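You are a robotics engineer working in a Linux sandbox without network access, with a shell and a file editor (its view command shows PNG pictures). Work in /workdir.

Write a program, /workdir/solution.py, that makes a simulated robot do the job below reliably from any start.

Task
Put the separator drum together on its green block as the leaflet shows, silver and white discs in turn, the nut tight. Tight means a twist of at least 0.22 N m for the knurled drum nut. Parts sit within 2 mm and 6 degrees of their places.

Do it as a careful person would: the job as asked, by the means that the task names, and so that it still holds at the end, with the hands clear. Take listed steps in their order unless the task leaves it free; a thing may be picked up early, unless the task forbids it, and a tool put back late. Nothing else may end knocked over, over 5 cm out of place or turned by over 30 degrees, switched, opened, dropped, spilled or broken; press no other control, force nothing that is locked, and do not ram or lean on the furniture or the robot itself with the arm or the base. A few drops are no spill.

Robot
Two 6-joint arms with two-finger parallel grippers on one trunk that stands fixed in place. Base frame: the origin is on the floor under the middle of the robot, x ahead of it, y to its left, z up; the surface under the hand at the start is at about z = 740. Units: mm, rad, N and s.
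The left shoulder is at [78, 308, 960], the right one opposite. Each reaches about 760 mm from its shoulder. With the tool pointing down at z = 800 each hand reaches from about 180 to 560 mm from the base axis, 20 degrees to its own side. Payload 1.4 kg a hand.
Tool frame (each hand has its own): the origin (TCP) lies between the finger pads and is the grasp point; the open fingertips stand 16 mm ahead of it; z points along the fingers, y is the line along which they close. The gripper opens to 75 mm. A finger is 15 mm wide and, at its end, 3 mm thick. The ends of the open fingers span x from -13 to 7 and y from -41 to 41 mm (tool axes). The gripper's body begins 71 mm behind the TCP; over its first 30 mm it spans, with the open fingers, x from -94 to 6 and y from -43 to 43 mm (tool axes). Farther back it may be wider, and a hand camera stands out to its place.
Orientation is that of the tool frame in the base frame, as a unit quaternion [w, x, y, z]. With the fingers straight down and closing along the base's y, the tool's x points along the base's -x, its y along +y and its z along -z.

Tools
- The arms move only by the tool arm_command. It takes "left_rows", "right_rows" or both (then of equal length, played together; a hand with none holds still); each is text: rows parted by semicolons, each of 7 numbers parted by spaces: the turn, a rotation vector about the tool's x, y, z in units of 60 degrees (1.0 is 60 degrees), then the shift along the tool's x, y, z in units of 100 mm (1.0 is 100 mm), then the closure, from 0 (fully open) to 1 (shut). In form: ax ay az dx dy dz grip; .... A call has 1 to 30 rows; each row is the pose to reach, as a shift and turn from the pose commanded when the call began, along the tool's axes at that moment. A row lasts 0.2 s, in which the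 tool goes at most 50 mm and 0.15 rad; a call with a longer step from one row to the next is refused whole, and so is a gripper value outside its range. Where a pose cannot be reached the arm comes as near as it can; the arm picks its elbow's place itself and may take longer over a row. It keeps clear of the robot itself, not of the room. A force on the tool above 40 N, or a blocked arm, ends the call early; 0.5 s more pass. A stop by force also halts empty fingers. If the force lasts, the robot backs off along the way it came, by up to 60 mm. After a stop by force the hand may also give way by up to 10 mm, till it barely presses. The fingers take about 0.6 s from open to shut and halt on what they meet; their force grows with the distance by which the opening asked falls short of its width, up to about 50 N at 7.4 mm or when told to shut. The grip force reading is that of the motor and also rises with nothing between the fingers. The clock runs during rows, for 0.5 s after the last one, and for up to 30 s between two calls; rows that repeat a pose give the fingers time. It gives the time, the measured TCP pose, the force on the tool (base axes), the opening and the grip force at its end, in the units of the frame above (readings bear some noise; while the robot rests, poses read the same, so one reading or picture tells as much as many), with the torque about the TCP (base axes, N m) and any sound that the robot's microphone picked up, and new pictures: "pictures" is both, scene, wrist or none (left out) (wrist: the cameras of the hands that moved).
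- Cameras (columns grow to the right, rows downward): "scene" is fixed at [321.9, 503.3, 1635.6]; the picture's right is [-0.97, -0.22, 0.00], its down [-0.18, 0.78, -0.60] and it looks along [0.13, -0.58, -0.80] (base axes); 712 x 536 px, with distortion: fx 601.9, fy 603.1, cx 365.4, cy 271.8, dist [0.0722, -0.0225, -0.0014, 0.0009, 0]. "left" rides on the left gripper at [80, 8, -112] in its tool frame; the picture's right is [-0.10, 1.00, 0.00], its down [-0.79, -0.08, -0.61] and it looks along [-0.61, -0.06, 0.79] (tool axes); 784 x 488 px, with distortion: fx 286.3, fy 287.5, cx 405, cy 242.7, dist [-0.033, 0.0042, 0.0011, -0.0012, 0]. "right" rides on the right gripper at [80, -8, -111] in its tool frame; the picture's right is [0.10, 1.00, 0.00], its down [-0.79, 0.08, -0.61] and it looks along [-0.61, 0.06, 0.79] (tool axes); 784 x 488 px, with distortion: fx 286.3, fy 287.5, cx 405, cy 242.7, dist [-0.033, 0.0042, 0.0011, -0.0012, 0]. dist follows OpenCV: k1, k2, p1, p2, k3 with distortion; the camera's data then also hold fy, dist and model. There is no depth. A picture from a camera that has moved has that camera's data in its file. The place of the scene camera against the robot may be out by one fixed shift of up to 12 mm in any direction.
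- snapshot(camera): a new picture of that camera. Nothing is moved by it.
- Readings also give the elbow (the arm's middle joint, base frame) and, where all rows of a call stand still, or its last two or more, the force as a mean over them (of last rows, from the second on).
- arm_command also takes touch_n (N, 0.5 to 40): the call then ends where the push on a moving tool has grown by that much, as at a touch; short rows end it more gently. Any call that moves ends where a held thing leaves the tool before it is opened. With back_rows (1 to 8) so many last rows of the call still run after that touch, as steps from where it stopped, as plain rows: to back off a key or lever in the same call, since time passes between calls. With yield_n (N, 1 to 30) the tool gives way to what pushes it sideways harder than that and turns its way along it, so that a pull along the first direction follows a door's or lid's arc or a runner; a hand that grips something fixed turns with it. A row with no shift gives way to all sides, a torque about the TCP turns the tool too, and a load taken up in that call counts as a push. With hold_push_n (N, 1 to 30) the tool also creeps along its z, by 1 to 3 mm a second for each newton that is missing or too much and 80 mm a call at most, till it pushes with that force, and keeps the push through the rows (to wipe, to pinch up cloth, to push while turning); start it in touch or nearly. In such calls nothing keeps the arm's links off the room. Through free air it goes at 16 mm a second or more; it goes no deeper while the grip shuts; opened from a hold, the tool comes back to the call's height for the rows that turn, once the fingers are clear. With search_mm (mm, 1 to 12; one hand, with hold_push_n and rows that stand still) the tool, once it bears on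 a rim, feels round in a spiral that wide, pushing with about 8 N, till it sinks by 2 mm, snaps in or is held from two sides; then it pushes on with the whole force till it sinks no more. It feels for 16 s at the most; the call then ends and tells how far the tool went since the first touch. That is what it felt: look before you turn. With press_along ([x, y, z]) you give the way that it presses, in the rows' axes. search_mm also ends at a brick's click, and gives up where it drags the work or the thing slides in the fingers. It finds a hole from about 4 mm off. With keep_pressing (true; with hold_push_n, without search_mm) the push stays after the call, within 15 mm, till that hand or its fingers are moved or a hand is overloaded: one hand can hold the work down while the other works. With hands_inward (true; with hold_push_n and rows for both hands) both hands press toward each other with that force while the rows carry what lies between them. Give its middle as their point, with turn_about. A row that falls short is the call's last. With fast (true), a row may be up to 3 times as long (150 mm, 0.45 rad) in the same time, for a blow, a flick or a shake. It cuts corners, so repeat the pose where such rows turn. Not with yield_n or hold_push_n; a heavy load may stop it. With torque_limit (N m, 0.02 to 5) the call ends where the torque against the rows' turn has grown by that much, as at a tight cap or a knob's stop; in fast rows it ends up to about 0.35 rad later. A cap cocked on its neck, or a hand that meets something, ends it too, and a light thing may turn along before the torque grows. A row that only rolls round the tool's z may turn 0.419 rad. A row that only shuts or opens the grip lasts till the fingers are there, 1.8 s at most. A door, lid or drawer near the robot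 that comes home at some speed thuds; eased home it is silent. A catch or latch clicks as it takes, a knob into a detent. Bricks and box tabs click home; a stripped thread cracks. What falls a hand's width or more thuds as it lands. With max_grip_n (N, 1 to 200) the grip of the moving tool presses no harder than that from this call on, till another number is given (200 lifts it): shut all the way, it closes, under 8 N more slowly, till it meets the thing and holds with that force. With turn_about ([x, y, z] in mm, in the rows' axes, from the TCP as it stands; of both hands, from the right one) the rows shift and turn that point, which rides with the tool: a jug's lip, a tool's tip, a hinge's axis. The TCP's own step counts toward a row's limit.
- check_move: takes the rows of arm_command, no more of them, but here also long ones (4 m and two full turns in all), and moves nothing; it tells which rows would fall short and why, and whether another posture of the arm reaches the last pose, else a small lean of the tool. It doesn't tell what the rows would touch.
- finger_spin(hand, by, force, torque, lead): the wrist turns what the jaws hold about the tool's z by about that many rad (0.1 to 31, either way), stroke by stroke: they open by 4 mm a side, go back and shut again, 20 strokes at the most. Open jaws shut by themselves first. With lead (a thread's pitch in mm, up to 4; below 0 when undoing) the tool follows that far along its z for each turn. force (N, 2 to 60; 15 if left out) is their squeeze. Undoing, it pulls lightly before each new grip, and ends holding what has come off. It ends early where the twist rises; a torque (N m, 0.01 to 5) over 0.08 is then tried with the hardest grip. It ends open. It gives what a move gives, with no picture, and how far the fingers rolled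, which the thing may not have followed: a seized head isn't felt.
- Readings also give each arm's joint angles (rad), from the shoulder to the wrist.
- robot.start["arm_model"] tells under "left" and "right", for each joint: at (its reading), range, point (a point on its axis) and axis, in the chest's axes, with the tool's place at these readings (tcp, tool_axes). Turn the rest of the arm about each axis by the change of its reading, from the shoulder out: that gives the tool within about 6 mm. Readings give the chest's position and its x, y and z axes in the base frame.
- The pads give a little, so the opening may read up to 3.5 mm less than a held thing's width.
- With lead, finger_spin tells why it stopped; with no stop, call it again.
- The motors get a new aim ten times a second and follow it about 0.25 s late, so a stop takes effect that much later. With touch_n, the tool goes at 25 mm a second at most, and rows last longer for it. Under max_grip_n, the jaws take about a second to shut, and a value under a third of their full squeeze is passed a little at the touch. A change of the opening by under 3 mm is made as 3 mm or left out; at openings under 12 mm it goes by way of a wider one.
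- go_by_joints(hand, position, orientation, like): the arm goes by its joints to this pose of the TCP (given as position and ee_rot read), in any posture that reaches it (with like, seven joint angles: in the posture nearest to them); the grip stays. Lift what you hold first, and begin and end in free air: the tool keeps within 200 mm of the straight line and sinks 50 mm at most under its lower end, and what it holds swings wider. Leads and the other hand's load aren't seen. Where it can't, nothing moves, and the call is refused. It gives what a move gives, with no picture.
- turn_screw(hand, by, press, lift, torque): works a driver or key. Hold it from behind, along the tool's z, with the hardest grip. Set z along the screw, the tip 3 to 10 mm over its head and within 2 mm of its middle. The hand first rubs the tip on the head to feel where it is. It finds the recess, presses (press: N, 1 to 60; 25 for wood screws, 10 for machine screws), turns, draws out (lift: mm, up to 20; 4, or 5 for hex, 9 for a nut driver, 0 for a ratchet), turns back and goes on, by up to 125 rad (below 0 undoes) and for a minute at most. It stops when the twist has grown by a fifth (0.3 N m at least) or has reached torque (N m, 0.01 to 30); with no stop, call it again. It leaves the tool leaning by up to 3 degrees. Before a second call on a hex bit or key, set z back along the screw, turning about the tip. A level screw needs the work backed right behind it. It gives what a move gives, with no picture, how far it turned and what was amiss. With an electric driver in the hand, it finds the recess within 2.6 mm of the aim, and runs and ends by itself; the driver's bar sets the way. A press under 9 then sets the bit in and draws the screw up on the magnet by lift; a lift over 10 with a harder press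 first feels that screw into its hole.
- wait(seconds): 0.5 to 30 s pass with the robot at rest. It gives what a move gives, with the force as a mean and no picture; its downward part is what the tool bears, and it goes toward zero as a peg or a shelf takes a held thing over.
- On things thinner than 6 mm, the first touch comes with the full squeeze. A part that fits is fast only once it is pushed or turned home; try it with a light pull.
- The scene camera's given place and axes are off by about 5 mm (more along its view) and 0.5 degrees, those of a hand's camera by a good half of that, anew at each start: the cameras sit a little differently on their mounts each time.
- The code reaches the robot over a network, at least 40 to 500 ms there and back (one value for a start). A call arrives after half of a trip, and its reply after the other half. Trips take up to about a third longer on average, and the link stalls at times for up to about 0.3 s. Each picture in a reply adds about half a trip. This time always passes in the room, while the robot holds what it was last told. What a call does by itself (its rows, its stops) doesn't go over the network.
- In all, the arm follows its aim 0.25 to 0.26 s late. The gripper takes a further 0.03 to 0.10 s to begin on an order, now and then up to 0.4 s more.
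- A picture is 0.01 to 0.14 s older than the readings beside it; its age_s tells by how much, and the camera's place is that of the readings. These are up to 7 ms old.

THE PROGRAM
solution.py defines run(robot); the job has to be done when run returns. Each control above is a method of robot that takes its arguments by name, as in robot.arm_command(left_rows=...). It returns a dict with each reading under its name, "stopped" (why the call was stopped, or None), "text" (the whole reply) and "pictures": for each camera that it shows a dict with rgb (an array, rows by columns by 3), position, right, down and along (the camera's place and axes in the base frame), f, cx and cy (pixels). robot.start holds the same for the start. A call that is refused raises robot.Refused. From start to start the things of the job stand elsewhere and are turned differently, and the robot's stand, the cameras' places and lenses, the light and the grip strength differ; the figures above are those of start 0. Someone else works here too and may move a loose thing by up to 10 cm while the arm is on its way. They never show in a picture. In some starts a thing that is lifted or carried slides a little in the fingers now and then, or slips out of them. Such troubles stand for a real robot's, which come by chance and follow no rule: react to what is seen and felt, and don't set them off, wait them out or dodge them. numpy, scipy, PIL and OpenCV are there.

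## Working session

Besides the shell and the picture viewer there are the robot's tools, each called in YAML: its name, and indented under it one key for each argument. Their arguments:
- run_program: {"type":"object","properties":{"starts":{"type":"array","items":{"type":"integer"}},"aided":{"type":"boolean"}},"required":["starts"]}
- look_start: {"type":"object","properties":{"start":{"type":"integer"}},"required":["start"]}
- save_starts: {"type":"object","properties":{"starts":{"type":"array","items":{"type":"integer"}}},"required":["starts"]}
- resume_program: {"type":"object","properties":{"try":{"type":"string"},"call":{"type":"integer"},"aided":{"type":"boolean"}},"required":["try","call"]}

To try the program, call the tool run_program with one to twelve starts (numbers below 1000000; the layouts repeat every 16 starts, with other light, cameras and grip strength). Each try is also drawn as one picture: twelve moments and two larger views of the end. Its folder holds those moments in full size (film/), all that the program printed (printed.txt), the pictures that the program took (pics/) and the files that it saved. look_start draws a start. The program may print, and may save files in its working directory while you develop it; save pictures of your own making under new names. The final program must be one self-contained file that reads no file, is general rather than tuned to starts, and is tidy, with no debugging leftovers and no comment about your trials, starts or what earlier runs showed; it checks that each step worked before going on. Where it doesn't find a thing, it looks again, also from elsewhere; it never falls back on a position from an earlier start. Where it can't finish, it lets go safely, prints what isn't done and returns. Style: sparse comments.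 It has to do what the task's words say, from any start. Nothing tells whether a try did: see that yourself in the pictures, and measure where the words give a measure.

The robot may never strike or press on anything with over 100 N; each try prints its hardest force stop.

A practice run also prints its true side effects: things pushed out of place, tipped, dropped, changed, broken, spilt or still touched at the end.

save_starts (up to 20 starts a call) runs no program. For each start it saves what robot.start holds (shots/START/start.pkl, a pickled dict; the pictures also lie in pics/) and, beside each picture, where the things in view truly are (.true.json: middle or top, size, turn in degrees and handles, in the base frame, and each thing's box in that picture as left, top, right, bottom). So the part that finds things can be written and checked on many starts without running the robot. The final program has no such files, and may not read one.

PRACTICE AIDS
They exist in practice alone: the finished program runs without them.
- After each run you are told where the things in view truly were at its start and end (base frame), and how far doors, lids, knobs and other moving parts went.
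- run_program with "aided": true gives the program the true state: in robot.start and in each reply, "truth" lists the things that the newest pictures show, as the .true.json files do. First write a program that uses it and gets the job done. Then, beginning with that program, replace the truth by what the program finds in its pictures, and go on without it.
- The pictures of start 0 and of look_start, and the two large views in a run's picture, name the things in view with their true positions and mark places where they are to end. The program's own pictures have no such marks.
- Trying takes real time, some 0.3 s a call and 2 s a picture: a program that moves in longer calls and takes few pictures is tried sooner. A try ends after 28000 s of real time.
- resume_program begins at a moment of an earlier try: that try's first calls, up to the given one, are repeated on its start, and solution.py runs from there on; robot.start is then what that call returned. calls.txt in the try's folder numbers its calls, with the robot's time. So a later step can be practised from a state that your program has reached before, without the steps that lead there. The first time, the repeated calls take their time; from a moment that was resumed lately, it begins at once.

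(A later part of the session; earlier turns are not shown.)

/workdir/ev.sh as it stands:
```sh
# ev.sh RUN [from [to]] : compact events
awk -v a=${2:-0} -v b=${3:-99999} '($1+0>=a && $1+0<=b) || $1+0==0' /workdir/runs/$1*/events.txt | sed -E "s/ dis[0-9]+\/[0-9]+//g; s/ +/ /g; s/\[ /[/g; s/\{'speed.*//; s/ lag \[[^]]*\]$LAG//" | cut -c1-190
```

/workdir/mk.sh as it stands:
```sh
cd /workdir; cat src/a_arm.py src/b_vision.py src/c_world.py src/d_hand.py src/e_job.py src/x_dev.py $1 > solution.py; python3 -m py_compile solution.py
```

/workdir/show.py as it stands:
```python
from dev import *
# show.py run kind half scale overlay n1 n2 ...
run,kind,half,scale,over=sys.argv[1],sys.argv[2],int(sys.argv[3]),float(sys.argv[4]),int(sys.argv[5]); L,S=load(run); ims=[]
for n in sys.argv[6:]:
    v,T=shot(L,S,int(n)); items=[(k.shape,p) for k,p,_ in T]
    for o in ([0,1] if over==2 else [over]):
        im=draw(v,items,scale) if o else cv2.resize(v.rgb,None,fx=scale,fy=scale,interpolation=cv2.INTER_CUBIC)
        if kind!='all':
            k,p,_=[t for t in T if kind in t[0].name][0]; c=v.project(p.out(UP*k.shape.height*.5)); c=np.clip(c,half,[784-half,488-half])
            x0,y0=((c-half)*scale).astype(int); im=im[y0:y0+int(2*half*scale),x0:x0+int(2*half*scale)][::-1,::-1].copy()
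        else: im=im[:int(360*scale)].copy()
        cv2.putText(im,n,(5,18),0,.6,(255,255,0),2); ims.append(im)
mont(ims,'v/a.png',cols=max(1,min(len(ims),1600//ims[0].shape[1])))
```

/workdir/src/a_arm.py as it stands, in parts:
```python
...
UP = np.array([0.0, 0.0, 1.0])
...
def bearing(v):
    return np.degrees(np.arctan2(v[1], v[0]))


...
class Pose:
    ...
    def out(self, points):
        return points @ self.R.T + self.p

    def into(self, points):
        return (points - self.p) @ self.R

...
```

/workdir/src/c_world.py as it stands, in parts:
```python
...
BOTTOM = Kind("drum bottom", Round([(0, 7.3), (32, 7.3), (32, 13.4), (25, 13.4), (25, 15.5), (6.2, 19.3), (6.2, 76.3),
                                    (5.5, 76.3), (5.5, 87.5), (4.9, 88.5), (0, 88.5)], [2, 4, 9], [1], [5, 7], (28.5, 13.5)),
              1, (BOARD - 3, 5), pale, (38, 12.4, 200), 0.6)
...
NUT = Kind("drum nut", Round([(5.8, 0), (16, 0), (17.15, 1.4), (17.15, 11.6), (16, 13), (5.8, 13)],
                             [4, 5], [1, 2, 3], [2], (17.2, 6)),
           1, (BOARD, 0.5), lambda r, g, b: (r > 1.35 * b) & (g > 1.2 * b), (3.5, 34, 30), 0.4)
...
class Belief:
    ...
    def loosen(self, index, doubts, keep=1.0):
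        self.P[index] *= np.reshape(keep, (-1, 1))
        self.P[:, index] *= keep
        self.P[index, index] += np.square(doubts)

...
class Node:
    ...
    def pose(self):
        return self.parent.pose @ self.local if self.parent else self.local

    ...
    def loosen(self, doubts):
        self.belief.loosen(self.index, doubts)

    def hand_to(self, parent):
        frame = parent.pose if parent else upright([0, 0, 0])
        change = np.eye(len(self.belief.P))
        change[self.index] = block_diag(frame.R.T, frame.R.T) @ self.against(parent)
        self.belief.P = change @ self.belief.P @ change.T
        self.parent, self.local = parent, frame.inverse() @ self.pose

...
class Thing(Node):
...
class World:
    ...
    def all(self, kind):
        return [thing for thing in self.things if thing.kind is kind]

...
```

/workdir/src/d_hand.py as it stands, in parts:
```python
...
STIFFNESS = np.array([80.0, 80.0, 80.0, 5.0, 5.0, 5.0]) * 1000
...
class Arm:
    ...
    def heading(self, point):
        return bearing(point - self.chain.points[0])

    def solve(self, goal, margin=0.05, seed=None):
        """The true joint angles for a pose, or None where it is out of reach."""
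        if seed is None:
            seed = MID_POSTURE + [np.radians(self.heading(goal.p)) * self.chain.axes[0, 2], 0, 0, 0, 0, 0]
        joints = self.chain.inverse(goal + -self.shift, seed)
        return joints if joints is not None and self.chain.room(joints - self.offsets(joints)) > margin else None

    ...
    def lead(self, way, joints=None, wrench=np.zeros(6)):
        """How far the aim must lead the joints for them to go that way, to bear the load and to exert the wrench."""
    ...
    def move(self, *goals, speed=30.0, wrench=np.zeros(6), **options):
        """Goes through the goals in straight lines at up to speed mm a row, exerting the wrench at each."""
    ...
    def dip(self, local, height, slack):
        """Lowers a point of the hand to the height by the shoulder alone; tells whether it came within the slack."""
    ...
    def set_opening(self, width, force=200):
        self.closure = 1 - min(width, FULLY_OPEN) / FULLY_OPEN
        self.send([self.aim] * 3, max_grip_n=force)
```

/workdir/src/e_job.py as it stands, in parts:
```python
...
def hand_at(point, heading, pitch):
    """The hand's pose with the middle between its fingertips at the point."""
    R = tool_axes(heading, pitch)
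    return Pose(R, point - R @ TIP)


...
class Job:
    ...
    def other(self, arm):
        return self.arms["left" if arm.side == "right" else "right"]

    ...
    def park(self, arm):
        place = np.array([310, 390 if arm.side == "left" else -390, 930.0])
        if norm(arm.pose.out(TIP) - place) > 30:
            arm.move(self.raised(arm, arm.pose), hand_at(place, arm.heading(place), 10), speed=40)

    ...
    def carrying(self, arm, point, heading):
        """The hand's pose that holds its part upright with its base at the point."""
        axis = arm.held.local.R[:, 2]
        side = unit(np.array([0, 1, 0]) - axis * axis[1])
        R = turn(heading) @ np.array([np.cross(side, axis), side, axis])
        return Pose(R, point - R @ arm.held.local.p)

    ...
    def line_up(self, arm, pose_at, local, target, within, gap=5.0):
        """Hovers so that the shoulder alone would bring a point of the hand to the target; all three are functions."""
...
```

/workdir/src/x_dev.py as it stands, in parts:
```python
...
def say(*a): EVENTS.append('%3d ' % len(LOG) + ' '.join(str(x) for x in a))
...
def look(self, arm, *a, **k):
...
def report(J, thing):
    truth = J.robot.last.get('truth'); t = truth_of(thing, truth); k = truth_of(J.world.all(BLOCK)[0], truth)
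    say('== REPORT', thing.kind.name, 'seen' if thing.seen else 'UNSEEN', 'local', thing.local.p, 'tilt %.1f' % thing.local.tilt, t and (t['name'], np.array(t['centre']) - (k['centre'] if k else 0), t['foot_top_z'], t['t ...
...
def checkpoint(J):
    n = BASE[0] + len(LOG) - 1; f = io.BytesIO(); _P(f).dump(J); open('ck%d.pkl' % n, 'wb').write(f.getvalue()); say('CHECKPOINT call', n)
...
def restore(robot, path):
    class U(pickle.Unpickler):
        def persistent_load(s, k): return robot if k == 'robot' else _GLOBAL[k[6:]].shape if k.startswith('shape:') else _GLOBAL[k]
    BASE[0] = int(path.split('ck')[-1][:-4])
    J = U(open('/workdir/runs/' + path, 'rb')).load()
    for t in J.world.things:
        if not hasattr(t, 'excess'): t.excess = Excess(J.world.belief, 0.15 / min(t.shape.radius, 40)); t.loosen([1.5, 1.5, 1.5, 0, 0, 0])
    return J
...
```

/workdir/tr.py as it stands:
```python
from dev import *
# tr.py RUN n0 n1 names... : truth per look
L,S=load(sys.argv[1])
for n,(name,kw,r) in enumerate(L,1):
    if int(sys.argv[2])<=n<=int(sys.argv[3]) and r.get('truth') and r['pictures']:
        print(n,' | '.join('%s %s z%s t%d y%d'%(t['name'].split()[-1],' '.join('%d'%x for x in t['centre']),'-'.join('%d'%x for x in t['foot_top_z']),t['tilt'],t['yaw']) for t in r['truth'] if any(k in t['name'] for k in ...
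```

```bash
cd /workdir && sh ev.sh 020 | cut -c1-150; python3 tr.py 020 0 99 bottom ring cover nut
```

```text
 2 move r t655 [450.2 -82. 873.6] d [0.5 -0.5 -11.6] err [-0.8 -0.8 -1.1 0.3 0.2 -0.1] 
 3 look r jump [-0.5 -0.2 -0.8] blo54/0 nut74/0 cov56/0 bot67/0
 3 held drum nut seen local [1.7 0.2 19. ] at [453.1 -80.3 853.3] tilt 0.3 open 34.2 true tilt 0 err [2.4 0.1 0.1]
 4 move l t661 [393. -20.4 873. ] d [82.4 -411.9 -74.9] err [-1.3 0.7 -2.3 0.1 0.3 -0.1] 
 5 look l jump [-0.9 1.3 -1.7] blo45/4 cov56/0
 5 held drum nut UNSEEN local [1.7 0.2 19. ] at [453. -81.2 852.3] tilt 0.4 open 34.2 true tilt 0 err [2.2 0.7 -0.3]
 5 EXCESS blo -0.15(0.32) hol 0.00(0.66) rin 0.00(0.51) nut 0.22(0.74) cov 0.09(0.39) bot 0.14(0.42) dis 0.00(0.62) dis 0.00(0.62) con 0.00(0.62) dis 
 5 CHECKPOINT call 370
 6 move r t663 [452.2 -82. 868.1] d [3.3 1.8 -2.6] err [-0.6 -0.3 0.6 0.2 -0. -0. ] 
 7 trim 0.78 -> 0.07 in 1
 8 look r jump [0. 0.1 0. ] blo43/1 nut74/0 cov59/0
 8 held drum nut seen local [1.7 0.2 19. ] at [456.5 -79.1 850.5] tilt 0.4 open 34.2 true tilt 0 err [1.8 0.7 -1.1]
 9 look l jump [-0.1 0. -0. ] blo43/2 cov54/0 bot45/0
 9 held drum nut UNSEEN local [1.7 0.2 19. ] at [456.8 -79.1 850.6] tilt 0.4 open 34.2 true tilt 0 err [1.7 0.6 -1.1]
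 9 EXCESS blo -0.20(0.29) hol 0.00(0.66) rin 0.00(0.51) nut 0.23(0.72) cov 0.10(0.35) bot 0.16(0.38) dis 0.00(0.62) dis 0.00(0.62) con 0.00(0.62) dis 
 9 trim 0.06 -> 0.06 in 0
 11 look l jump [-0.2 0. -0.2] blo45/1 cov51/0 bot45/0
 11 held drum nut UNSEEN local [1.7 0.2 19. ] at [456.9 -79.2 850.2] tilt 0.4 open 34.2 true tilt 0 err [1.6 0.6 -1.5]
 11 [1.2 -0.2 92. ] [1. 16. -4. -4. 0. -2.]
 13 look l jump [-0.3 0.1 -0.2] blo46/1 cov54/0 bot45/0
 13 held drum nut UNSEEN local [1.7 0.2 19. ] at [456.9 -79.2 850.1] tilt 0.4 open 34.2 true tilt 0 err [1.6 0.6 -1.6]
 13 [1.2 -0.3 91.9] [1. 18. -4. -4. 0. -0.]
 15 look l jump [-0.2 0. -0.2] blo46/1 cov54/0 bot45/0
 15 held drum nut UNSEEN local [1.7 0.2 19. ] at [457. -79.2 850.1] tilt 0.4 open 34.2 true tilt 0 err [1.6 0.6 -0.7]
 15 [1.2 -0.2 91.9] [2. 21. -4. -4. 0. -0.]
 17 look l jump [-0.2 -0. -0.2] blo46/1 cov52/0 bot45/0
 17 held drum nut UNSEEN local [1.7 0.2 19. ] at [456.1 -79.7 845.9] tilt 0.2 open 34.2 true tilt 0 err [1.6 0.1 -1. ]
 17 [0.1 -0. 87.6] [1. 14. -4. -4. 0. -0.]
 19 look l jump [-0.2 0. -0.3] blo46/0 cov54/0 bot46/0
 19 held drum nut UNSEEN local [1.7 0.2 19. ] at [456.2 -79.7 845.7] tilt 0.2 open 34.2 true tilt 0 err [1.6 0.1 -1.2]
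 19 [0.1 -0. 87.5] [1. 17. -3. -4. 0. -2.]
 21 look l jump [-0.1 0.1 -0.2] blo47/0 bot47/7
 21 held drum nut UNSEEN local [1.7 0.2 19. ] at [456.4 -79.6 845.4] tilt 0.2 open 34.2 true tilt 1 err [1.8 0.2 -0.6]
 21 [0.4 -0. 87.1] [1. 19. -4. -2. 0. -0.]
 23 look l jump [0.5 0.7 -0.1] blo36/5 cov54/20 bot39/7
 23 held drum nut UNSEEN local [1.7 0.2 19. ] at [456.3 -79.6 845.1] tilt 0.2 open 34.2 true tilt 1 err [1.9 0.3 -0.9]
 23 [0.5 -0. 86.8] [1. 21. -4. -3. -0. -2.]
 25 look l jump [-0.1 0. -0.2] blo36/3 cov53/1 bot36/5
 25 held drum nut UNSEEN local [1.7 0.2 19. ] at [455.9 -79.9 843.6] tilt 0.4 open 34.2 true tilt 0 err [1.6 1.1 -0.5]
 25 [0. 0.1 85.1] [3. 21. -4. -3. 0. -0.]
1 bottom 454 -78 800 z756-845 t0 y22 | ring 454 -77 772 z770-774 t0 y40 | cover 454 -78 803 z774-832 t0 y-41 | nut 451 -78 874 z867-881 t1 y30
3 bottom 454 -78 800 z756-845 t0 y22 | ring 454 -77 772 z770-774 t0 y40 | cover 454 -78 803 z774-832 t0 y-41 | nut 450 -79 859 z853-866 t0 y30
5 bottom 454 -78 800 z756-845 t0 y22 | ring 454 -77 772 z770-774 t0 y40 | cover 454 -78 803 z774-832 t0 y-41 | nut 450 -80 858 z852-865 t0 y29
8 bottom 454 -78 800 z756-845 t0 y22 | ring 454 -77 772 z770-774 t0 y40 | cover 454 -78 803 z774-832 t0 y-41 | nut 454 -78 857 z850-863 t0 y30
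9 bottom 454 -78 800 z756-845 t0 y22 | ring 454 -77 772 z770-774 t0 y40 | cover 454 -78 803 z774-832 t0 y-41 | nut 454 -78 857 z850-863 t0 y30
11 bottom 454 -78 800 z756-845 t0 y22 | ring 454 -77 772 z770-774 t0 y40 | cover 454 -78 803 z774-832 t0 y-41 | nut 454 -78 857 z850-863 t0 y30
13 bottom 454 -78 800 z756-845 t0 y22 | ring 454 -77 772 z770-774 t0 y40 | cover 454 -78 803 z774-832 t0 y-41 | nut 454 -78 857 z850-863 t0 y30
15 bottom 454 -78 800 z756-845 t0 y22 | ring 454 -77 772 z770-774 t0 y40 | cover 454 -78 803 z774-832 t0 y-41 | nut 454 -78 856 z850-863 t0 y30
17 bottom 454 -78 800 z756-845 t0 y22 | ring 454 -77 772 z770-774 t0 y40 | cover 454 -78 803 z774-832 t0 y-41 | nut 453 -78 852 z846-859 t0 y30
19 bottom 454 -78 800 z756-845 t0 y22 | ring 454 -77 772 z770-774 t0 y40 | cover 454 -78 803 z774-832 t0 y-41 | nut 453 -78 852 z845-859 t0 y30
21 bottom 453 -78 800 z756-845 t0 y22 | ring 453 -79 772 z770-775 t0 y41 | cover 452 -79 804 z774-834 t1 y-41 | nut 453 -78 851 z845-858 t1 y29
23 bottom 453 -78 800 z756-845 t0 y22 | ring 454 -79 772 z770-775 t0 y41 | cover 452 -79 804 z774-833 t1 y-41 | nut 453 -78 851 z844-858 t1 y29
25 bottom 453 -78 800 z756-845 t0 y22 | ring 454 -78 772 z770-775 t0 y41 | cover 452 -79 804 z774-833 t0 y-41 | nut 453 -79 849 z843-856 t0 y29
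```

```bash
cd /workdir && python3 show.py 020 cover 120 2.2 2 5 19 25
```

```text
(no output)
```

View /workdir/v/a.png

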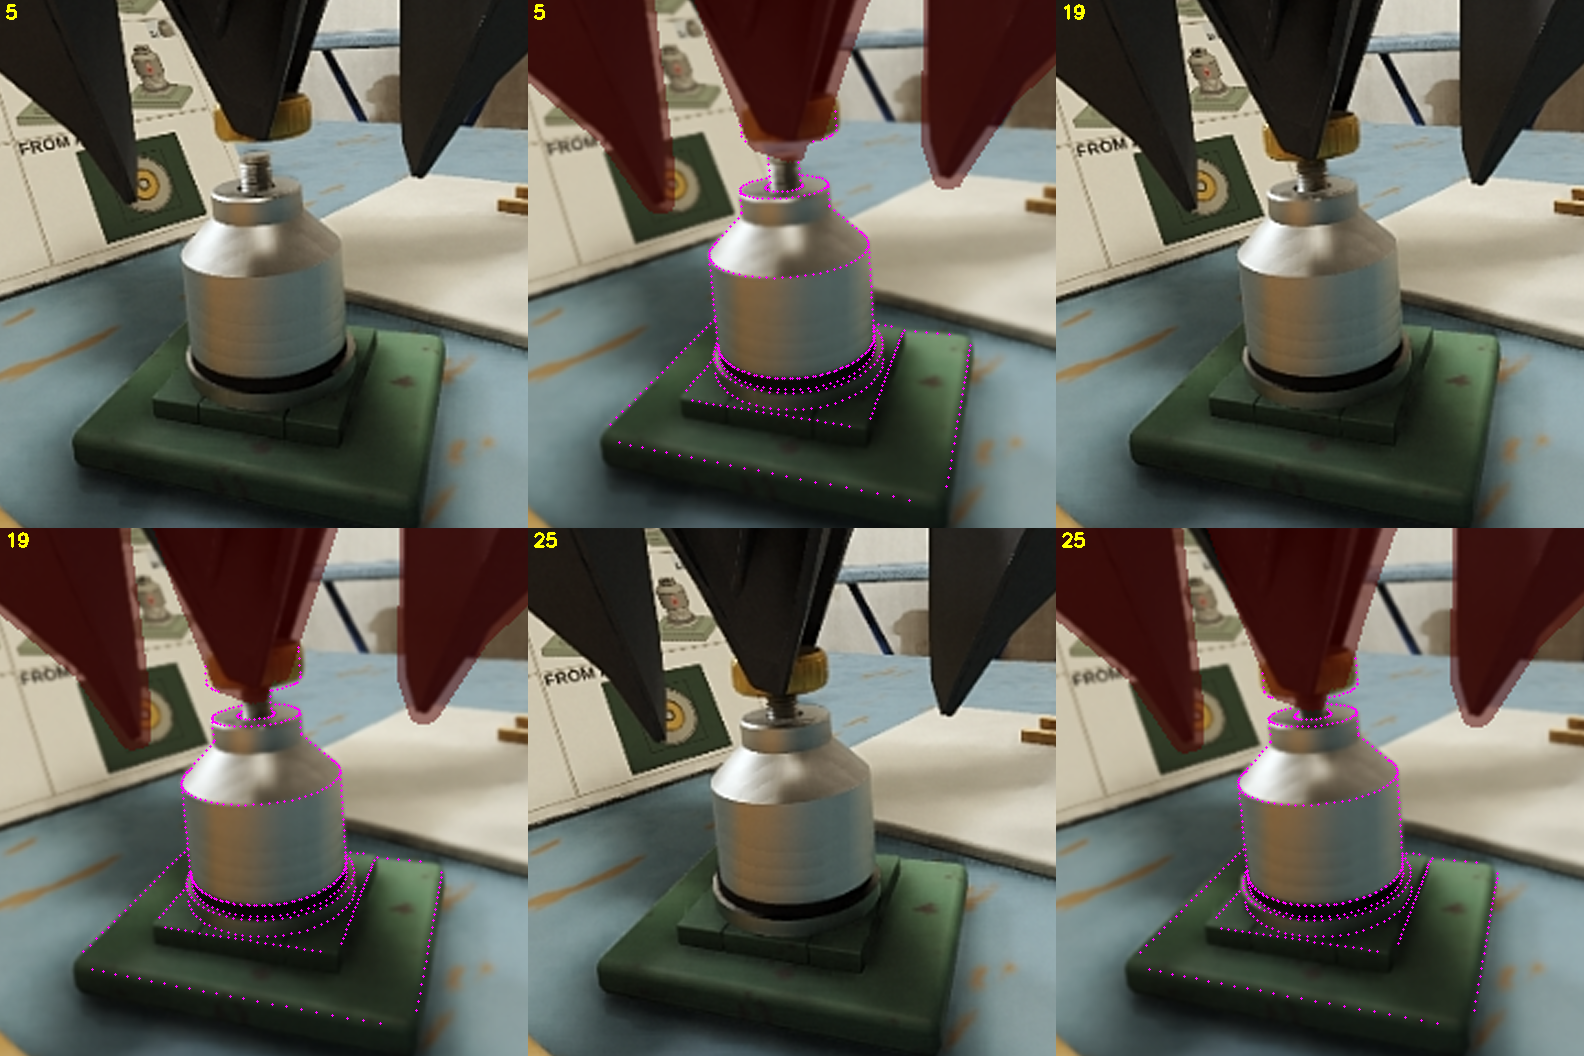

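```bash
cd /workdir && cp x3lib.py x4.py && cat >> x4.py <<'E'
@guarded
def run(robot):
    J=restore(robot,'020_start0/ck370.pkl'); W=J.world
    t=W.all(NUT)[0]; b=W.all(BOTTOM)[0]; arm=J.arms['right']; hd=arm.heading(b.pose.p); o=J.other(arm)
    J.line_up(arm,lambda point: J.carrying(arm,point,hd),lambda: t.local.p,lambda: b.pose.out(UP*90.5),.3,4)
    arm.dip(t.local.p,b.pose.out(UP*90)[2],1.2); J.look(arm);  say(b.pose.into(t.pose.p))
    arm.set_opening(42); arm.held=None; t.hand_to(b); t.loosen([1,1,3,.05,.05,0]); J.look(arm); J.look(o); report(J,t); checkpoint(J)
    arm.move(hand_at(t.pose.out(UP*4),hd+30,20),speed=12); J.look(arm); arm.set_opening(0,15); J.look(arm)
    arm.move(hand_at(t.pose.out(UP*3),hd-30,20),speed=20); J.look(arm); arm.set_opening(44); J.look(arm); report(J,t); checkpoint(J)
E
sh mk.sh x4.py
```

```text
(no output)
```

resume_program:
  try: "020_start0"
  call: 370
  aided: true

```text
start 0: the program ran to its end; ended at 694 s after 20 calls; force stops 0; side effects: none; picture: runs/021_start0/film.png
truly, at the start (base frame, mm): green drum block middle [454.0, -79.0, 752.0], turned -158.0 degrees; drum bottom middle [556.0, -270.0, 794.0], turned -19.0 degrees; rubber sealing ring middle [431.0, -356.0, 761.0], turned 1.0 degrees; disc holder middle [525.0, -354.0, 775.0], turned 1.0 degrees; silver disc middle [377.0, 134.0, 768.0], turned 2.0 degrees; white disc middle [380.0, 54.0, 768.0], turned 2.0 degrees; silver disc middle [449.0, 216.0, 768.0], turned 2.0 degrees; white disc middle [525.0, 139.0, 768.0], turned 2.0 degrees; silver disc middle [528.0, 59.0, 768.0], turned 2.0 degrees; white disc middle [454.0, 57.0, 768.0], turned 2.0 degrees; silver disc middle [375.0, 214.0, 768.0], turned 2.0 degrees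; red dividing cone middle [451.0, 136.0, 773.0], turned 2.0 degrees; drum cover middle [391.0, -261.0, 779.0], turned -64.0 degrees; knurled drum nut middle [484.0, -293.0, 756.0], turned 1.0 degrees; white drying board middle [472.0, -295.0, 749.0], turned 1.0 degrees; noodle machine crank middle [574.0, 644.0, 927.0], turned to 0.0 degrees (shut 0.0, open 360.0)
truly, at the end (base frame, mm): green drum block middle [454.0, -79.0, 752.0], turned -158.0 degrees; drum bottom middle [454.0, -79.0, 800.0], turned 20.0 degrees; rubber sealing ring middle [453.0, -79.0, 772.0], turned 44.0 degrees; drum cover middle [453.0, -79.0, 803.0], turned -42.0 degrees; knurled drum nut middle [454.0, -79.0, 849.0], turned -30.0 degrees; peg board middle [451.0, 136.0, 760.0], turned 2.0 degrees; white drying board middle [472.0, -295.0, 749.0], turned 1.0 degrees; drum leaflet middle [755.0, -73.0, 873.0], turned -98.0 degrees
truly, parts that move: noodle machine crank turns from 0 (shut) to 360 (open) degrees: 0 at the start, 0 to 0 on the way, 0 at the end
```

```bash
cd /workdir && LAG=X sh ev.sh 021 | grep -v held | cut -c1-170; python3 tr.py 021 0 99 bottom ring cover nut
```

```text
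 2 move r t663 [452.1 -82. 871.1] d [3.2 1.8 0.4] err [-0.2 -0.3 0.9 0.3 -0.2 -0.1] lag [8 24 -31 -13 14 12] 
 5 trim 0.47 -> 0.13 in 3
 6 look r jump [-0.1 0.1 -0. ] blo43/1 nut74/0 cov60/0
 9 dip True 5.7 -> -2.2 [-1.8 -1. -7.9] lag [0 19 -4 -4 0 0]
 10 look r jump [-0. 0.1 -0.1] blo47/0 nut75/0 cov56/0
 10 [-0.8 0. 87.7]
 11 grip r (42,) 42.1 0.1 shift [0. 0. 0.]
 12 look r jump [0.4 0. 0.5] blo41/17 rin69/0 nut72/1 cov58/9 bot53/1
 13 look l jump [0.6 0.2 0. ] blo44/11 cov54/4 bot49/4
 13 == REPORT drum nut UNSEEN local [-0.6 -0.4 86.4] tilt 0.2 ('knurled drum nut', array([-1., 1., 97.]), [843.0, 856.0], 0, 29.0, [35.0, 35.0, 13.0])
 13 CHECKPOINT call 382
 14 move r t682 [452.4 -84.5 863.2] d [1.6 -2. -1.7] err [0.4 -0.5 1.2 -0.1 -0.1 -0.2] lag [-6 22 -19 12 -15 -14] 
 15 look r jump [0.4 0.2 -0.1] blo38/10 rin75/3 nut69/2 cov56/0 bot57/3
 16 grip r (0, 15) 34.4 14.6 shift [-0.1 -0.1 -0. ]
 17 look r jump [-0.1 0. -0.2] blo37/7 nut71/0 cov55/0 bot59/3
 18 move r t691 [450.8 -79.2 860.9] d [-2.2 5.6 -3.3] err [-0.9 -0.4 3.3 -0.2 0.2 0.5] lag [8 24 -15 3 16 21] 
 19 look r jump [-0.3 0.1 0.1] rin71/1 nut68/2 cov63/0 bot41/2
 20 grip r (44,) 44.5 0.0 shift [0. 0. 0.2]
 21 look r jump [-0. -0. -0.1] rin71/0 nut68/1 cov63/0 bot41/1
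 21 == REPORT drum nut seen local [0.5 -0.7 85.3] tilt 0.2 ('knurled drum nut', array([0., 0., 97.]), [843.0, 856.0], 0, -30.0, [35.0, 35.0, 13.0])
 21 CHECKPOINT call 390
1 bottom 454 -78 800 z756-845 t0 y22 | ring 454 -77 772 z770-774 t0 y40 | cover 454 -78 803 z774-832 t0 y-41 | nut 450 -80 858 z852-865 t0 y29
6 bottom 454 -78 800 z756-845 t0 y22 | ring 454 -77 772 z770-774 t0 y40 | cover 454 -78 803 z774-832 t0 y-41 | nut 453 -78 860 z854-867 t0 y29
10 bottom 454 -78 800 z756-845 t0 y22 | ring 454 -77 772 z770-774 t0 y40 | cover 454 -78 803 z774-832 t0 y-41 | nut 452 -79 852 z846-859 t1 y29
12 bottom 453 -78 800 z756-845 t0 y22 | ring 453 -78 772 z770-775 t0 y46 | cover 453 -78 804 z774-833 t0 y-39 | nut 453 -78 849 z843-856 t0 y29
13 bottom 453 -78 800 z756-845 t0 y22 | ring 453 -78 772 z770-775 t0 y46 | cover 453 -78 804 z774-833 t0 y-39 | nut 453 -78 849 z843-856 t0 y29
15 bottom 453 -78 800 z756-845 t0 y22 | ring 453 -78 772 z770-775 t0 y46 | cover 453 -78 804 z774-833 t0 y-39 | nut 453 -78 849 z843-856 t0 y29
17 bottom 453 -78 800 z756-845 t0 y22 | ring 453 -79 772 z770-775 t0 y46 | cover 453 -78 804 z775-833 t0 y-39 | nut 453 -78 849 z843-856 t0 y29
19 bottom 454 -79 800 z756-845 t0 y20 | ring 453 -79 772 z770-775 t0 y44 | cover 453 -79 803 z774-833 t0 y-42 | nut 454 -79 849 z843-856 t0 y-30
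21 bottom 454 -79 800 z756-845 t0 y20 | ring 453 -79 772 z770-774 t0 y44 | cover 453 -79 803 z774-832 t0 y-42 | nut 454 -79 849 z843-856 t0 y-30
```

```bash
cd /workdir && cp x3lib.py x4.py && cat >> x4.py <<'E'
def twist(arm):
    tau=(arm.aim-arm.q-arm.lead(arm.way))*STIFFNESS
    w=np.linalg.solve(arm.J.T,tau); return tau/1000, w[:3], w[3:]/1000
@guarded
def run(robot):
    J=restore(robot,'021_start0/ck390.pkl'); W=J.world
    t=W.all(NUT)[0]; b=W.all(BOTTOM)[0]; arm=J.arms['right']; hd=arm.heading(b.pose.p); o=J.other(arm)
    np.set_printoptions(precision=2)
    J.park(o)
    for i in range(40):
        arm.move(hand_at(t.pose.out(UP*4.5),hd+45,20),speed=30)
        arm.set_opening(0,25); z=arm.pose.p[2]
        arm.move(hand_at(t.pose.out(UP*4),hd-45,20),speed=25); tau,f,m=twist(arm); say('TW',i,tau,f,m,arm.reply['right_moment'])
        arm.set_opening(44)
        if i%2==1 or abs(tau[5])>.15:
            t.loosen([.2,.2,1,0,0,0]); J.look(arm); say('Z',t.local.p)
        if i%4==3: checkpoint(J)
        if abs(tau[5])>.15: break
    checkpoint(J)
E
sh mk.sh x4.py
```

```text
(no output)
```

resume_program:
  try: "021_start0"
  call: 390
  aided: true

```text
start 0: the program ran to its end; ended at 1086 s after 109 calls; force stops 0; side effects: none; picture: runs/022_start0/film.png
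truly, at the start (base frame, mm): green drum block middle [454.0, -79.0, 752.0], turned -158.0 degrees; drum bottom middle [556.0, -270.0, 794.0], turned -19.0 degrees; rubber sealing ring middle [431.0, -356.0, 761.0], turned 1.0 degrees; disc holder middle [525.0, -354.0, 775.0], turned 1.0 degrees; silver disc middle [377.0, 134.0, 768.0], turned 2.0 degrees; white disc middle [380.0, 54.0, 768.0], turned 2.0 degrees; silver disc middle [449.0, 216.0, 768.0], turned 2.0 degrees; white disc middle [525.0, 139.0, 768.0], turned 2.0 degrees; silver disc middle [528.0, 59.0, 768.0], turned 2.0 degrees; white disc middle [454.0, 57.0, 768.0], turned 2.0 degrees; silver disc middle [375.0, 214.0, 768.0], turned 2.0 degrees; red dividing cone middle [451.0, 136.0, 773.0], turned 2.0 degrees; drum cover middle [391.0, -261.0, 779.0], turned -64.0 degrees; knurled drum nut middle [484.0, -293.0, 756.0], turned 1.0 degrees; white drying board middle [472.0, -295.0, 749.0], turned 1.0 degrees; noodle machine crank middle [574.0, 644.0, 927.0], turned to 0.0 degrees (shut 0.0, open 360.0)
truly, at the end (base frame, mm): green drum block middle [454.0, -79.0, 752.0], turned -158.0 degrees; drum bottom middle [454.0, -79.0, 800.0], turned 19.0 degrees; rubber sealing ring middle [453.0, -79.0, 772.0], turned 44.0 degrees; drum cover middle [453.0, -79.0, 803.0], turned -42.0 degrees; knurled drum nut middle [454.0, -79.0, 839.0], turned 16.0 degrees; peg board middle [451.0, 136.0, 760.0], turned 2.0 degrees; white drying board middle [472.0, -295.0, 749.0], turned 1.0 degrees; drum leaflet middle [755.0, -73.0, 873.0], turned -98.0 degrees; noodle machine crank middle [574.0, 644.0, 927.0], turned to 0.0 degrees (shut 0.0, open 360.0); noodle tray middle [560.0, 700.0, 852.0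], turned 0.0 degrees
truly, parts that move: noodle machine crank turns from 0 (shut) to 360 (open) degrees: 0 at the start, 0 to 0 on the way, 0 at the end
```

```bash
cd /workdir && LAG=X sh ev.sh 022 | grep -E "TW|Z|CHECK|!!|rror" | cut -c1-170; python3 tr.py 022 0 999 block ring cover nut
```

```text
 5 TW 0 [-0.04 0.06 0.53 -0.04 -0.01 0.06] [-2.71 -1.81 -1.43] [0.46 -0.74 0.06] [-0.01, 0.06, 0.17]
 9 TW 1 [0.05 -0.1 0.71 -0.05 -0.02 0.04] [-4.27 -2.65 -1.67] [0.67 -1.13 0.14] [-0.03, 0.03, 0.11]
 11 Z [0.5 -0.65 84.36]
 14 TW 2 [-0.05 0.18 0.44 -0.04 -0.02 0.04] [-1.82 -1.29 -1.36] [0.34 -0.52 0.05] [0.01, 0.03, 0.13]
 18 TW 3 [0.05 0.19 0.21 -0.02 -0. 0.06] [-0.63 -0.15 -0.75] [0.07 -0.18 -0.03] [0.0, 0.03, 0.15]
 20 Z [0.48 -0.63 83.37]
 20 CHECKPOINT call 409
 23 TW 4 [0.16 0.04 0.34 -0.02 -0.01 0.05] [-1.95 -0.75 -0.86] [0.22 -0.49 0.02] [0.02, 0.03, 0.16]
 27 TW 5 [0.04 -0.04 0.48 -0.03 -0.01 0.03] [-2.82 -1.72 -1.13] [0.44 -0.75 0.09] [0.03, 0.02, 0.12]
 29 Z [0.44 -0.62 82.61]
 32 TW 6 [0.13 0.25 0.28 -0.01 -0.01 0.05] [-0.91 -0.13 -0.96] [0.07 -0.24 -0.02] [-0.04, 0.0, 0.16]
 36 TW 7 [0.13 0.24 -0.01 0. -0. 0.05] [0.64 0.9 -0.24] [-0.18 0.18 -0.08] [0.0, 0.0, 0.16]
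 38 Z [0.46 -0.6 81.77]
 38 CHECKPOINT call 427
 41 TW 8 [0.01 0.21 -0.06 0.01 -0.02 0.05] [0.96 0.79 -0.08] [-0.15 0.27 -0.09] [0.02, 0.02, 0.17]
 45 TW 9 [0.08 0.29 -0.06 0.01 -0.01 0.06] [1.11 1.11 -0.16] [-0.22 0.31 -0.11] [0.02, -0.01, 0.17]
 47 Z [0.46 -0.59 80.96]
 50 TW 10 [0.01 0.14 0.32 -0.01 -0.02 0.05] [-1.33 -0.76 -0.92] [0.22 -0.35 0.01] [0.01, 0.04, 0.12]
 54 TW 11 [-0.07 0.19 0.44 -0.03 -0.01 0.06] [-1.79 -1.26 -1.3 ] [0.33 -0.5 0.02] [-0.01, 0.05, 0.16]
 56 Z [0.42 -0.57 80.04]
 56 CHECKPOINT call 445
 59 TW 12 [0.14 0.23 0.08 0. -0.01 0.04] [0.09 0.56 -0.44] [-0.09 0.04 -0.05] [-0.04, 0.04, 0.15]
 63 TW 13 [0.09 0.19 0.12 0.02 -0.02 0.04] [-0.15 0.24 -0.45] [-0.02 -0.01 -0.04] [0.03, -0.02, 0.17]
 65 Z [0.42 -0.52 79.3 ]
 68 TW 14 [0.05 0.4 -0.24 0.02 -0.02 0.06] [2.46 1.94 0.08] [-0.42 0.66 -0.16] [0.0, 0.0, 0.14]
 72 TW 15 [0.09 0.11 0.3 -0.01 -0.01 0.04] [-1.4 -0.6 -0.83] [0.18 -0.36 0.01] [0.0, 0.04, 0.12]
 74 Z [0.4 -0.47 78.48]
 74 CHECKPOINT call 463
 77 TW 16 [-0.01 0.38 0.01 0.01 -0.03 0.05] [1.1 0.82 -0.48] [-0.15 0.29 -0.09] [0.09, 0.01, 0.18]
 81 TW 17 [-0.03 0.26 -0.11 0.01 -0.02 0.04] [1.42 0.98 -0.07] [-0.21 0.37 -0.09] [0.02, 0.02, 0.13]
 83 Z [0.46 -0.46 77.51]
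 86 TW 18 [0.09 0.52 -0.71 0.06 -0. 0.06] [5.27 3.98 1.02] [-0.92 1.42 -0.29] [0.03, 0.01, 0.19]
 90 TW 19 [-0.06 0.33 -0.27 0.02 -0.02 0.03] [2.52 1.6 0.21] [-0.36 0.66 -0.12] [0.04, -0.01, 0.14]
 92 Z [0.5 -0.49 76.69]
 92 CHECKPOINT call 481
 95 TW 20 [-0.04 -0.03 0.34 -0.01 -0.01 0.05] [-1.92 -1.25 -0.71] [0.32 -0.49 0.02] [0.02, 0.0, 0.13]
 99 TW 21 [0.04 0.07 0.66 -0.03 -0.03 0.04] [-3.4 -2.1 -1.59] [0.54 -0.9 0.1 ] [-0.04, -0.04, 0.15]
101 Z [0.44 -0.43 75.86]
104 TW 22 [0.01 0.46 -0.21 0.01 -0.02 0.06] [2.47 1.81 -0.13] [-0.39 0.64 -0.15] [0.02, 0.05, 0.13]
108 TW 23 [0.07 0.53 -0.21 0.05 0.02 0.16] [2.55 2.38 -0.1 ] [-0.52 0.7 -0.28] [0.07, -0.06, 0.37]
110 Z [0.45 -0.4 75.34]
110 CHECKPOINT call 499
110 CHECKPOINT call 499
1 block 454 -79 752 z740-764 t0 y-158 | ring 453 -79 772 z770-774 t0 y44 | cover 453 -79 803 z774-832 t0 y-42 | nut 454 -79 849 z843-856 t0 y-30
11 block 454 -79 752 z740-764 t0 y-158 | ring 453 -79 772 z770-774 t0 y44 | cover 453 -79 803 z774-832 t0 y-42 | nut 454 -79 848 z842-855 t0 y151
20 block 454 -79 752 z740-764 t0 y-158 | ring 453 -79 772 z770-774 t0 y44 | cover 453 -79 803 z774-832 t0 y-42 | nut 454 -79 847 z841-854 t0 y-28
29 block 454 -79 752 z740-764 t0 y-158 | ring 453 -79 772 z770-774 t0 y44 | cover 453 -79 803 z774-832 t0 y-42 | nut 454 -79 847 z840-853 t0 y153
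38 block 454 -79 752 z740-764 t0 y-158 | ring 453 -79 772 z770-774 t0 y44 | cover 453 -79 803 z774-832 t0 y-42 | nut 454 -79 846 z839-852 t0 y-26
47 block 454 -79 752 z740-764 t0 y-158 | ring 453 -79 772 z770-774 t0 y44 | cover 453 -79 803 z774-832 t0 y-42 | nut 454 -79 845 z838-851 t0 y154
56 block 454 -79 752 z740-764 t0 y-158 | ring 453 -79 772 z770-774 t0 y44 | cover 453 -79 803 z774-832 t0 y-42 | nut 454 -79 844 z837-850 t0 y-25
65 block 454 -79 752 z740-764 t0 y-158 | ring 453 -79 772 z770-774 t0 y44 | cover 453 -79 803 z774-832 t0 y-42 | nut 453 -79 843 z837-850 t0 y155
74 block 454 -79 752 z740-764 t0 y-158 | ring 453 -79 772 z770-774 t0 y44 | cover 453 -79 803 z774-832 t0 y-42 | nut 454 -79 842 z836-849 t0 y-24
83 block 454 -79 752 z740-764 t0 y-158 | ring 453 -79 772 z770-774 t0 y44 | cover 453 -79 803 z774-832 t0 y-42 | nut 454 -79 841 z835-848 t0 y157
92 block 454 -79 752 z740-764 t0 y-158 | ring 453 -79 772 z770-774 t0 y44 | cover 453 -79 803 z774-832 t0 y-42 | nut 454 -79 840 z834-847 t0 y-22
101 block 454 -79 752 z740-764 t0 y-158 | ring 453 -79 772 z770-774 t0 y44 | cover 453 -79 803 z774-832 t0 y-42 | nut 454 -79 840 z833-846 t0 y159
110 block 454 -79 752 z740-764 t0 y-158 | ring 453 -79 772 z770-774 t0 y44 | cover 453 -79 803 z774-832 t0 y-42 | nut 454 -79 839 z832-845 t0 y16
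```

```bash
cd /workdir
cp x3lib.py x4.py && cat >> x4.py <<'E'
def twist(arm):
    tau=(arm.aim-arm.q-arm.lead(arm.way))*STIFFNESS
    w=np.linalg.solve(arm.J.T,tau); return tau/1000, w[:3], w[3:]/1000
@guarded
def run(robot):
    J=restore(robot,'022_start0/ck499.pkl'); W=J.world
    t=W.all(NUT)[0]; b=W.all(BOTTOM)[0]; arm=J.arms['right']; hd=arm.heading(b.pose.p); o=J.other(arm)
    np.set_printoptions(precision=2)
    arm.move(hand_at(t.pose.out(UP*3.5),hd+25,20),speed=30); J.look(arm)
    arm.set_opening(0)
    for i in range(12):
        arm.move(hand_at(t.pose.out(UP*3.5),hd+23-2*i-(i>7)*(i-7)*6,20),speed=5); tau,f,m=twist(arm); say('TW',i,'%.1f'%(bearing(arm.pose.R[:,1])-90-hd),tau,f,m,arm.reply['right_moment']); J.look(arm)
    arm.move(arm.pose); arm.set_opening(44); J.look(arm)
E
sh mk.sh x4.py
```

```text
(no output)
```

resume_program:
  try: "022_start0"
  call: 499
  aided: true

```text
start 0: the program ran to its end; ended at 1149 s after 30 calls; force stops 0; side effects: none; picture: runs/023_start0/film.png
truly, at the start (base frame, mm): green drum block middle [454.0, -79.0, 752.0], turned -158.0 degrees; drum bottom middle [556.0, -270.0, 794.0], turned -19.0 degrees; rubber sealing ring middle [431.0, -356.0, 761.0], turned 1.0 degrees; disc holder middle [525.0, -354.0, 775.0], turned 1.0 degrees; silver disc middle [377.0, 134.0, 768.0], turned 2.0 degrees; white disc middle [380.0, 54.0, 768.0], turned 2.0 degrees; silver disc middle [449.0, 216.0, 768.0], turned 2.0 degrees; white disc middle [525.0, 139.0, 768.0], turned 2.0 degrees; silver disc middle [528.0, 59.0, 768.0], turned 2.0 degrees; white disc middle [454.0, 57.0, 768.0], turned 2.0 degrees; silver disc middle [375.0, 214.0, 768.0], turned 2.0 degrees; red dividing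 cone middle [451.0, 136.0, 773.0], turned 2.0 degrees; drum cover middle [391.0, -261.0, 779.0], turned -64.0 degrees; knurled drum nut middle [484.0, -293.0, 756.0], turned 1.0 degrees; white drying board middle [472.0, -295.0, 749.0], turned 1.0 degrees; noodle machine crank middle [574.0, 644.0, 927.0], turned to 0.0 degrees (shut 0.0, open 360.0)
truly, at the end (base frame, mm): green drum block middle [452.0, -80.0, 752.0], turned -166.0 degrees; drum bottom middle [452.0, -79.0, 800.0], turned 12.0 degrees; rubber sealing ring middle [451.0, -80.0, 772.0], turned 34.0 degrees; drum cover middle [452.0, -79.0, 803.0], turned -54.0 degrees; knurled drum nut middle [452.0, -79.0, 839.0], turned 0.0 degrees; peg board middle [451.0, 136.0, 760.0], turned 2.0 degrees; white drying board middle [472.0, -295.0, 749.0], turned 1.0 degrees; drum leaflet middle [755.0, -73.0, 873.0], turned -98.0 degrees; noodle machine crank middle [574.0, 644.0, 927.0], turned to 0.0 degrees (shut 0.0, open 360.0); noodle tray middle [560.0, 700.0, 852.0], turned 0.0 degrees
truly, parts that move: noodle machine crank turns from 0 (shut) to 360 (open) degrees: 0 at the start, 0 to 0 on the way, 0 at the end
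```

```bash
cd /workdir && LAG=X sh ev.sh 023 | grep -E "TW|Z|CHECK|!!|rror|grip" | cut -c1-170; python3 tr.py 023 0 999 block bottom nut
```

```text
 4 grip r (0,) 33.7 50.1 shift [0.99 -0.06 0.77]
 5 TW 0 24.7 [0.05 -0.11 0.28 -0.02 0.04 0.15] [-2.14 -0.54 -0.49] [0.2 -0.53 -0.2 ] [0.02, 0.19, 0.41]
 7 TW 1 24.1 [0.04 -0.1 0.1 -0.02 0.06 0.27] [-1.24 0.2 -0.14] [0.04 -0.29 -0.3 ] [0.0, 0.19, 0.66]
 9 TW 2 22.6 [0.1 0.26 -0.58 0.02 0.08 0.32] [3.48 2.9 0.83] [-0.66 0.92 -0.27] [-0.03, 0.12, 0.69]
 11 TW 3 21.1 [-0.08 0.26 -0.3 -0. 0.07 0.35] [2.08 1.82 0.22] [-0.37 0.55 -0.34] [0.0, 0.12, 0.83]
 13 TW 4 19.2 [-0.08 -0.17 0.18 -0.02 0.08 0.36] [-1.85 -0.2 -0.18] [0.15 -0.42 -0.4 ] [-0.02, 0.05, 0.71]
 15 TW 5 17.4 [-0.12 -0.05 -0.23 0.01 0.07 0.38] [0.76 1.11 0.55] [-0.2 0.25 -0.38] [-0.05, 0.11, 0.81]
 17 TW 6 15.1 [-0.15 0.2 -0.51 0.04 0.07 0.35] [3.11 2.18 0.82] [-0.5 0.85 -0.33] [-0.03, 0.13, 0.73]
 19 TW 7 12.4 [-0.07 0.09 -0. 0.01 0.07 0.29] [0.07 0.65 -0.08] [-0.09 0.06 -0.31] [0.03, 0.11, 0.66]
 21 TW 8 3.0 [-0.02 0.07 -0.39 0.09 0.05 0.18] [2.23 1.67 0.95] [-0.43 0.67 -0.18] [0.03, 0.11, 0.45]
 23 TW 9 -3.9 [0.13 -0.41 0.6 0.06 0.08 0.28] [-4.72 -1.57 -0.37] [0.43 -1.06 -0.29] [0.12, -0.05, 0.6]
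 25 TW 10 -10.7 [0.03 0.11 -0.58 0.16 0.07 0.38] [3.1 2.99 1.49] [-0.68 1.02 -0.46] [0.08, 0.02, 0.82]
 27 TW 11 -18.7 [0.06 -0.16 0.34 0.09 0.07 0.39] [-2.58 -0.33 -0.15] [0.15 -0.49 -0.38] [0.11, -0.04, 0.84]
 30 grip r (44,) 44.2 0.1 shift [0.12 -0.08 0.1 ]
1 block 454 -79 752 z740-764 t0 y-158 | bottom 454 -79 800 z756-845 t0 y19 | nut 454 -79 839 z832-845 t0 y16
3 block 454 -79 752 z740-764 t0 y-158 | bottom 454 -79 800 z756-845 t0 y19 | nut 454 -79 839 z832-845 t0 y16
6 block 454 -79 752 z740-764 t0 y-158 | bottom 453 -79 800 z756-845 t0 y19 | nut 453 -79 839 z832-845 t0 y16
8 block 454 -79 752 z740-764 t0 y-158 | bottom 453 -79 800 z756-845 t0 y19 | nut 453 -79 839 z832-846 t0 y16
10 block 454 -79 752 z740-764 t0 y-158 | bottom 453 -79 800 z756-845 t0 y19 | nut 453 -79 839 z832-846 t0 y14
12 block 454 -79 752 z740-764 t0 y-158 | bottom 453 -78 801 z756-845 t0 y19 | nut 453 -78 839 z832-846 t0 y13
14 block 453 -79 752 z740-764 t0 y-159 | bottom 453 -78 801 z756-845 t0 y18 | nut 453 -78 839 z833-846 t0 y11
16 block 453 -79 752 z740-764 t0 y-159 | bottom 453 -79 801 z756-845 t1 y18 | nut 453 -78 839 z832-846 t1 y11
18 block 453 -79 752 z740-764 t0 y-159 | bottom 453 -79 801 z756-845 t1 y18 | nut 453 -78 839 z832-846 t1 y10
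20 block 453 -79 752 z740-764 t0 y-159 | bottom 453 -79 801 z756-846 t1 y18 | nut 453 -79 839 z833-846 t1 y9
22 block 453 -79 752 z740-764 t0 y-159 | bottom 453 -79 801 z756-846 t1 y19 | nut 452 -79 839 z833-846 t1 y9
24 block 453 -79 752 z740-764 t0 y-159 | bottom 453 -79 801 z756-846 t1 y18 | nut 452 -79 839 z833-846 t1 y9
26 block 453 -79 752 z740-764 t0 y-161 | bottom 452 -79 801 z756-846 t1 y17 | nut 452 -79 840 z833-847 t1 y6
28 block 452 -80 752 z740-764 t0 y-166 | bottom 451 -79 801 z756-846 t1 y11 | nut 451 -79 840 z833-847 t1 y0
31 block 452 -80 752 z740-764 t0 y-166 | bottom 452 -79 800 z756-845 t0 y12 | nut 452 -79 839 z832-845 t0 y0
```

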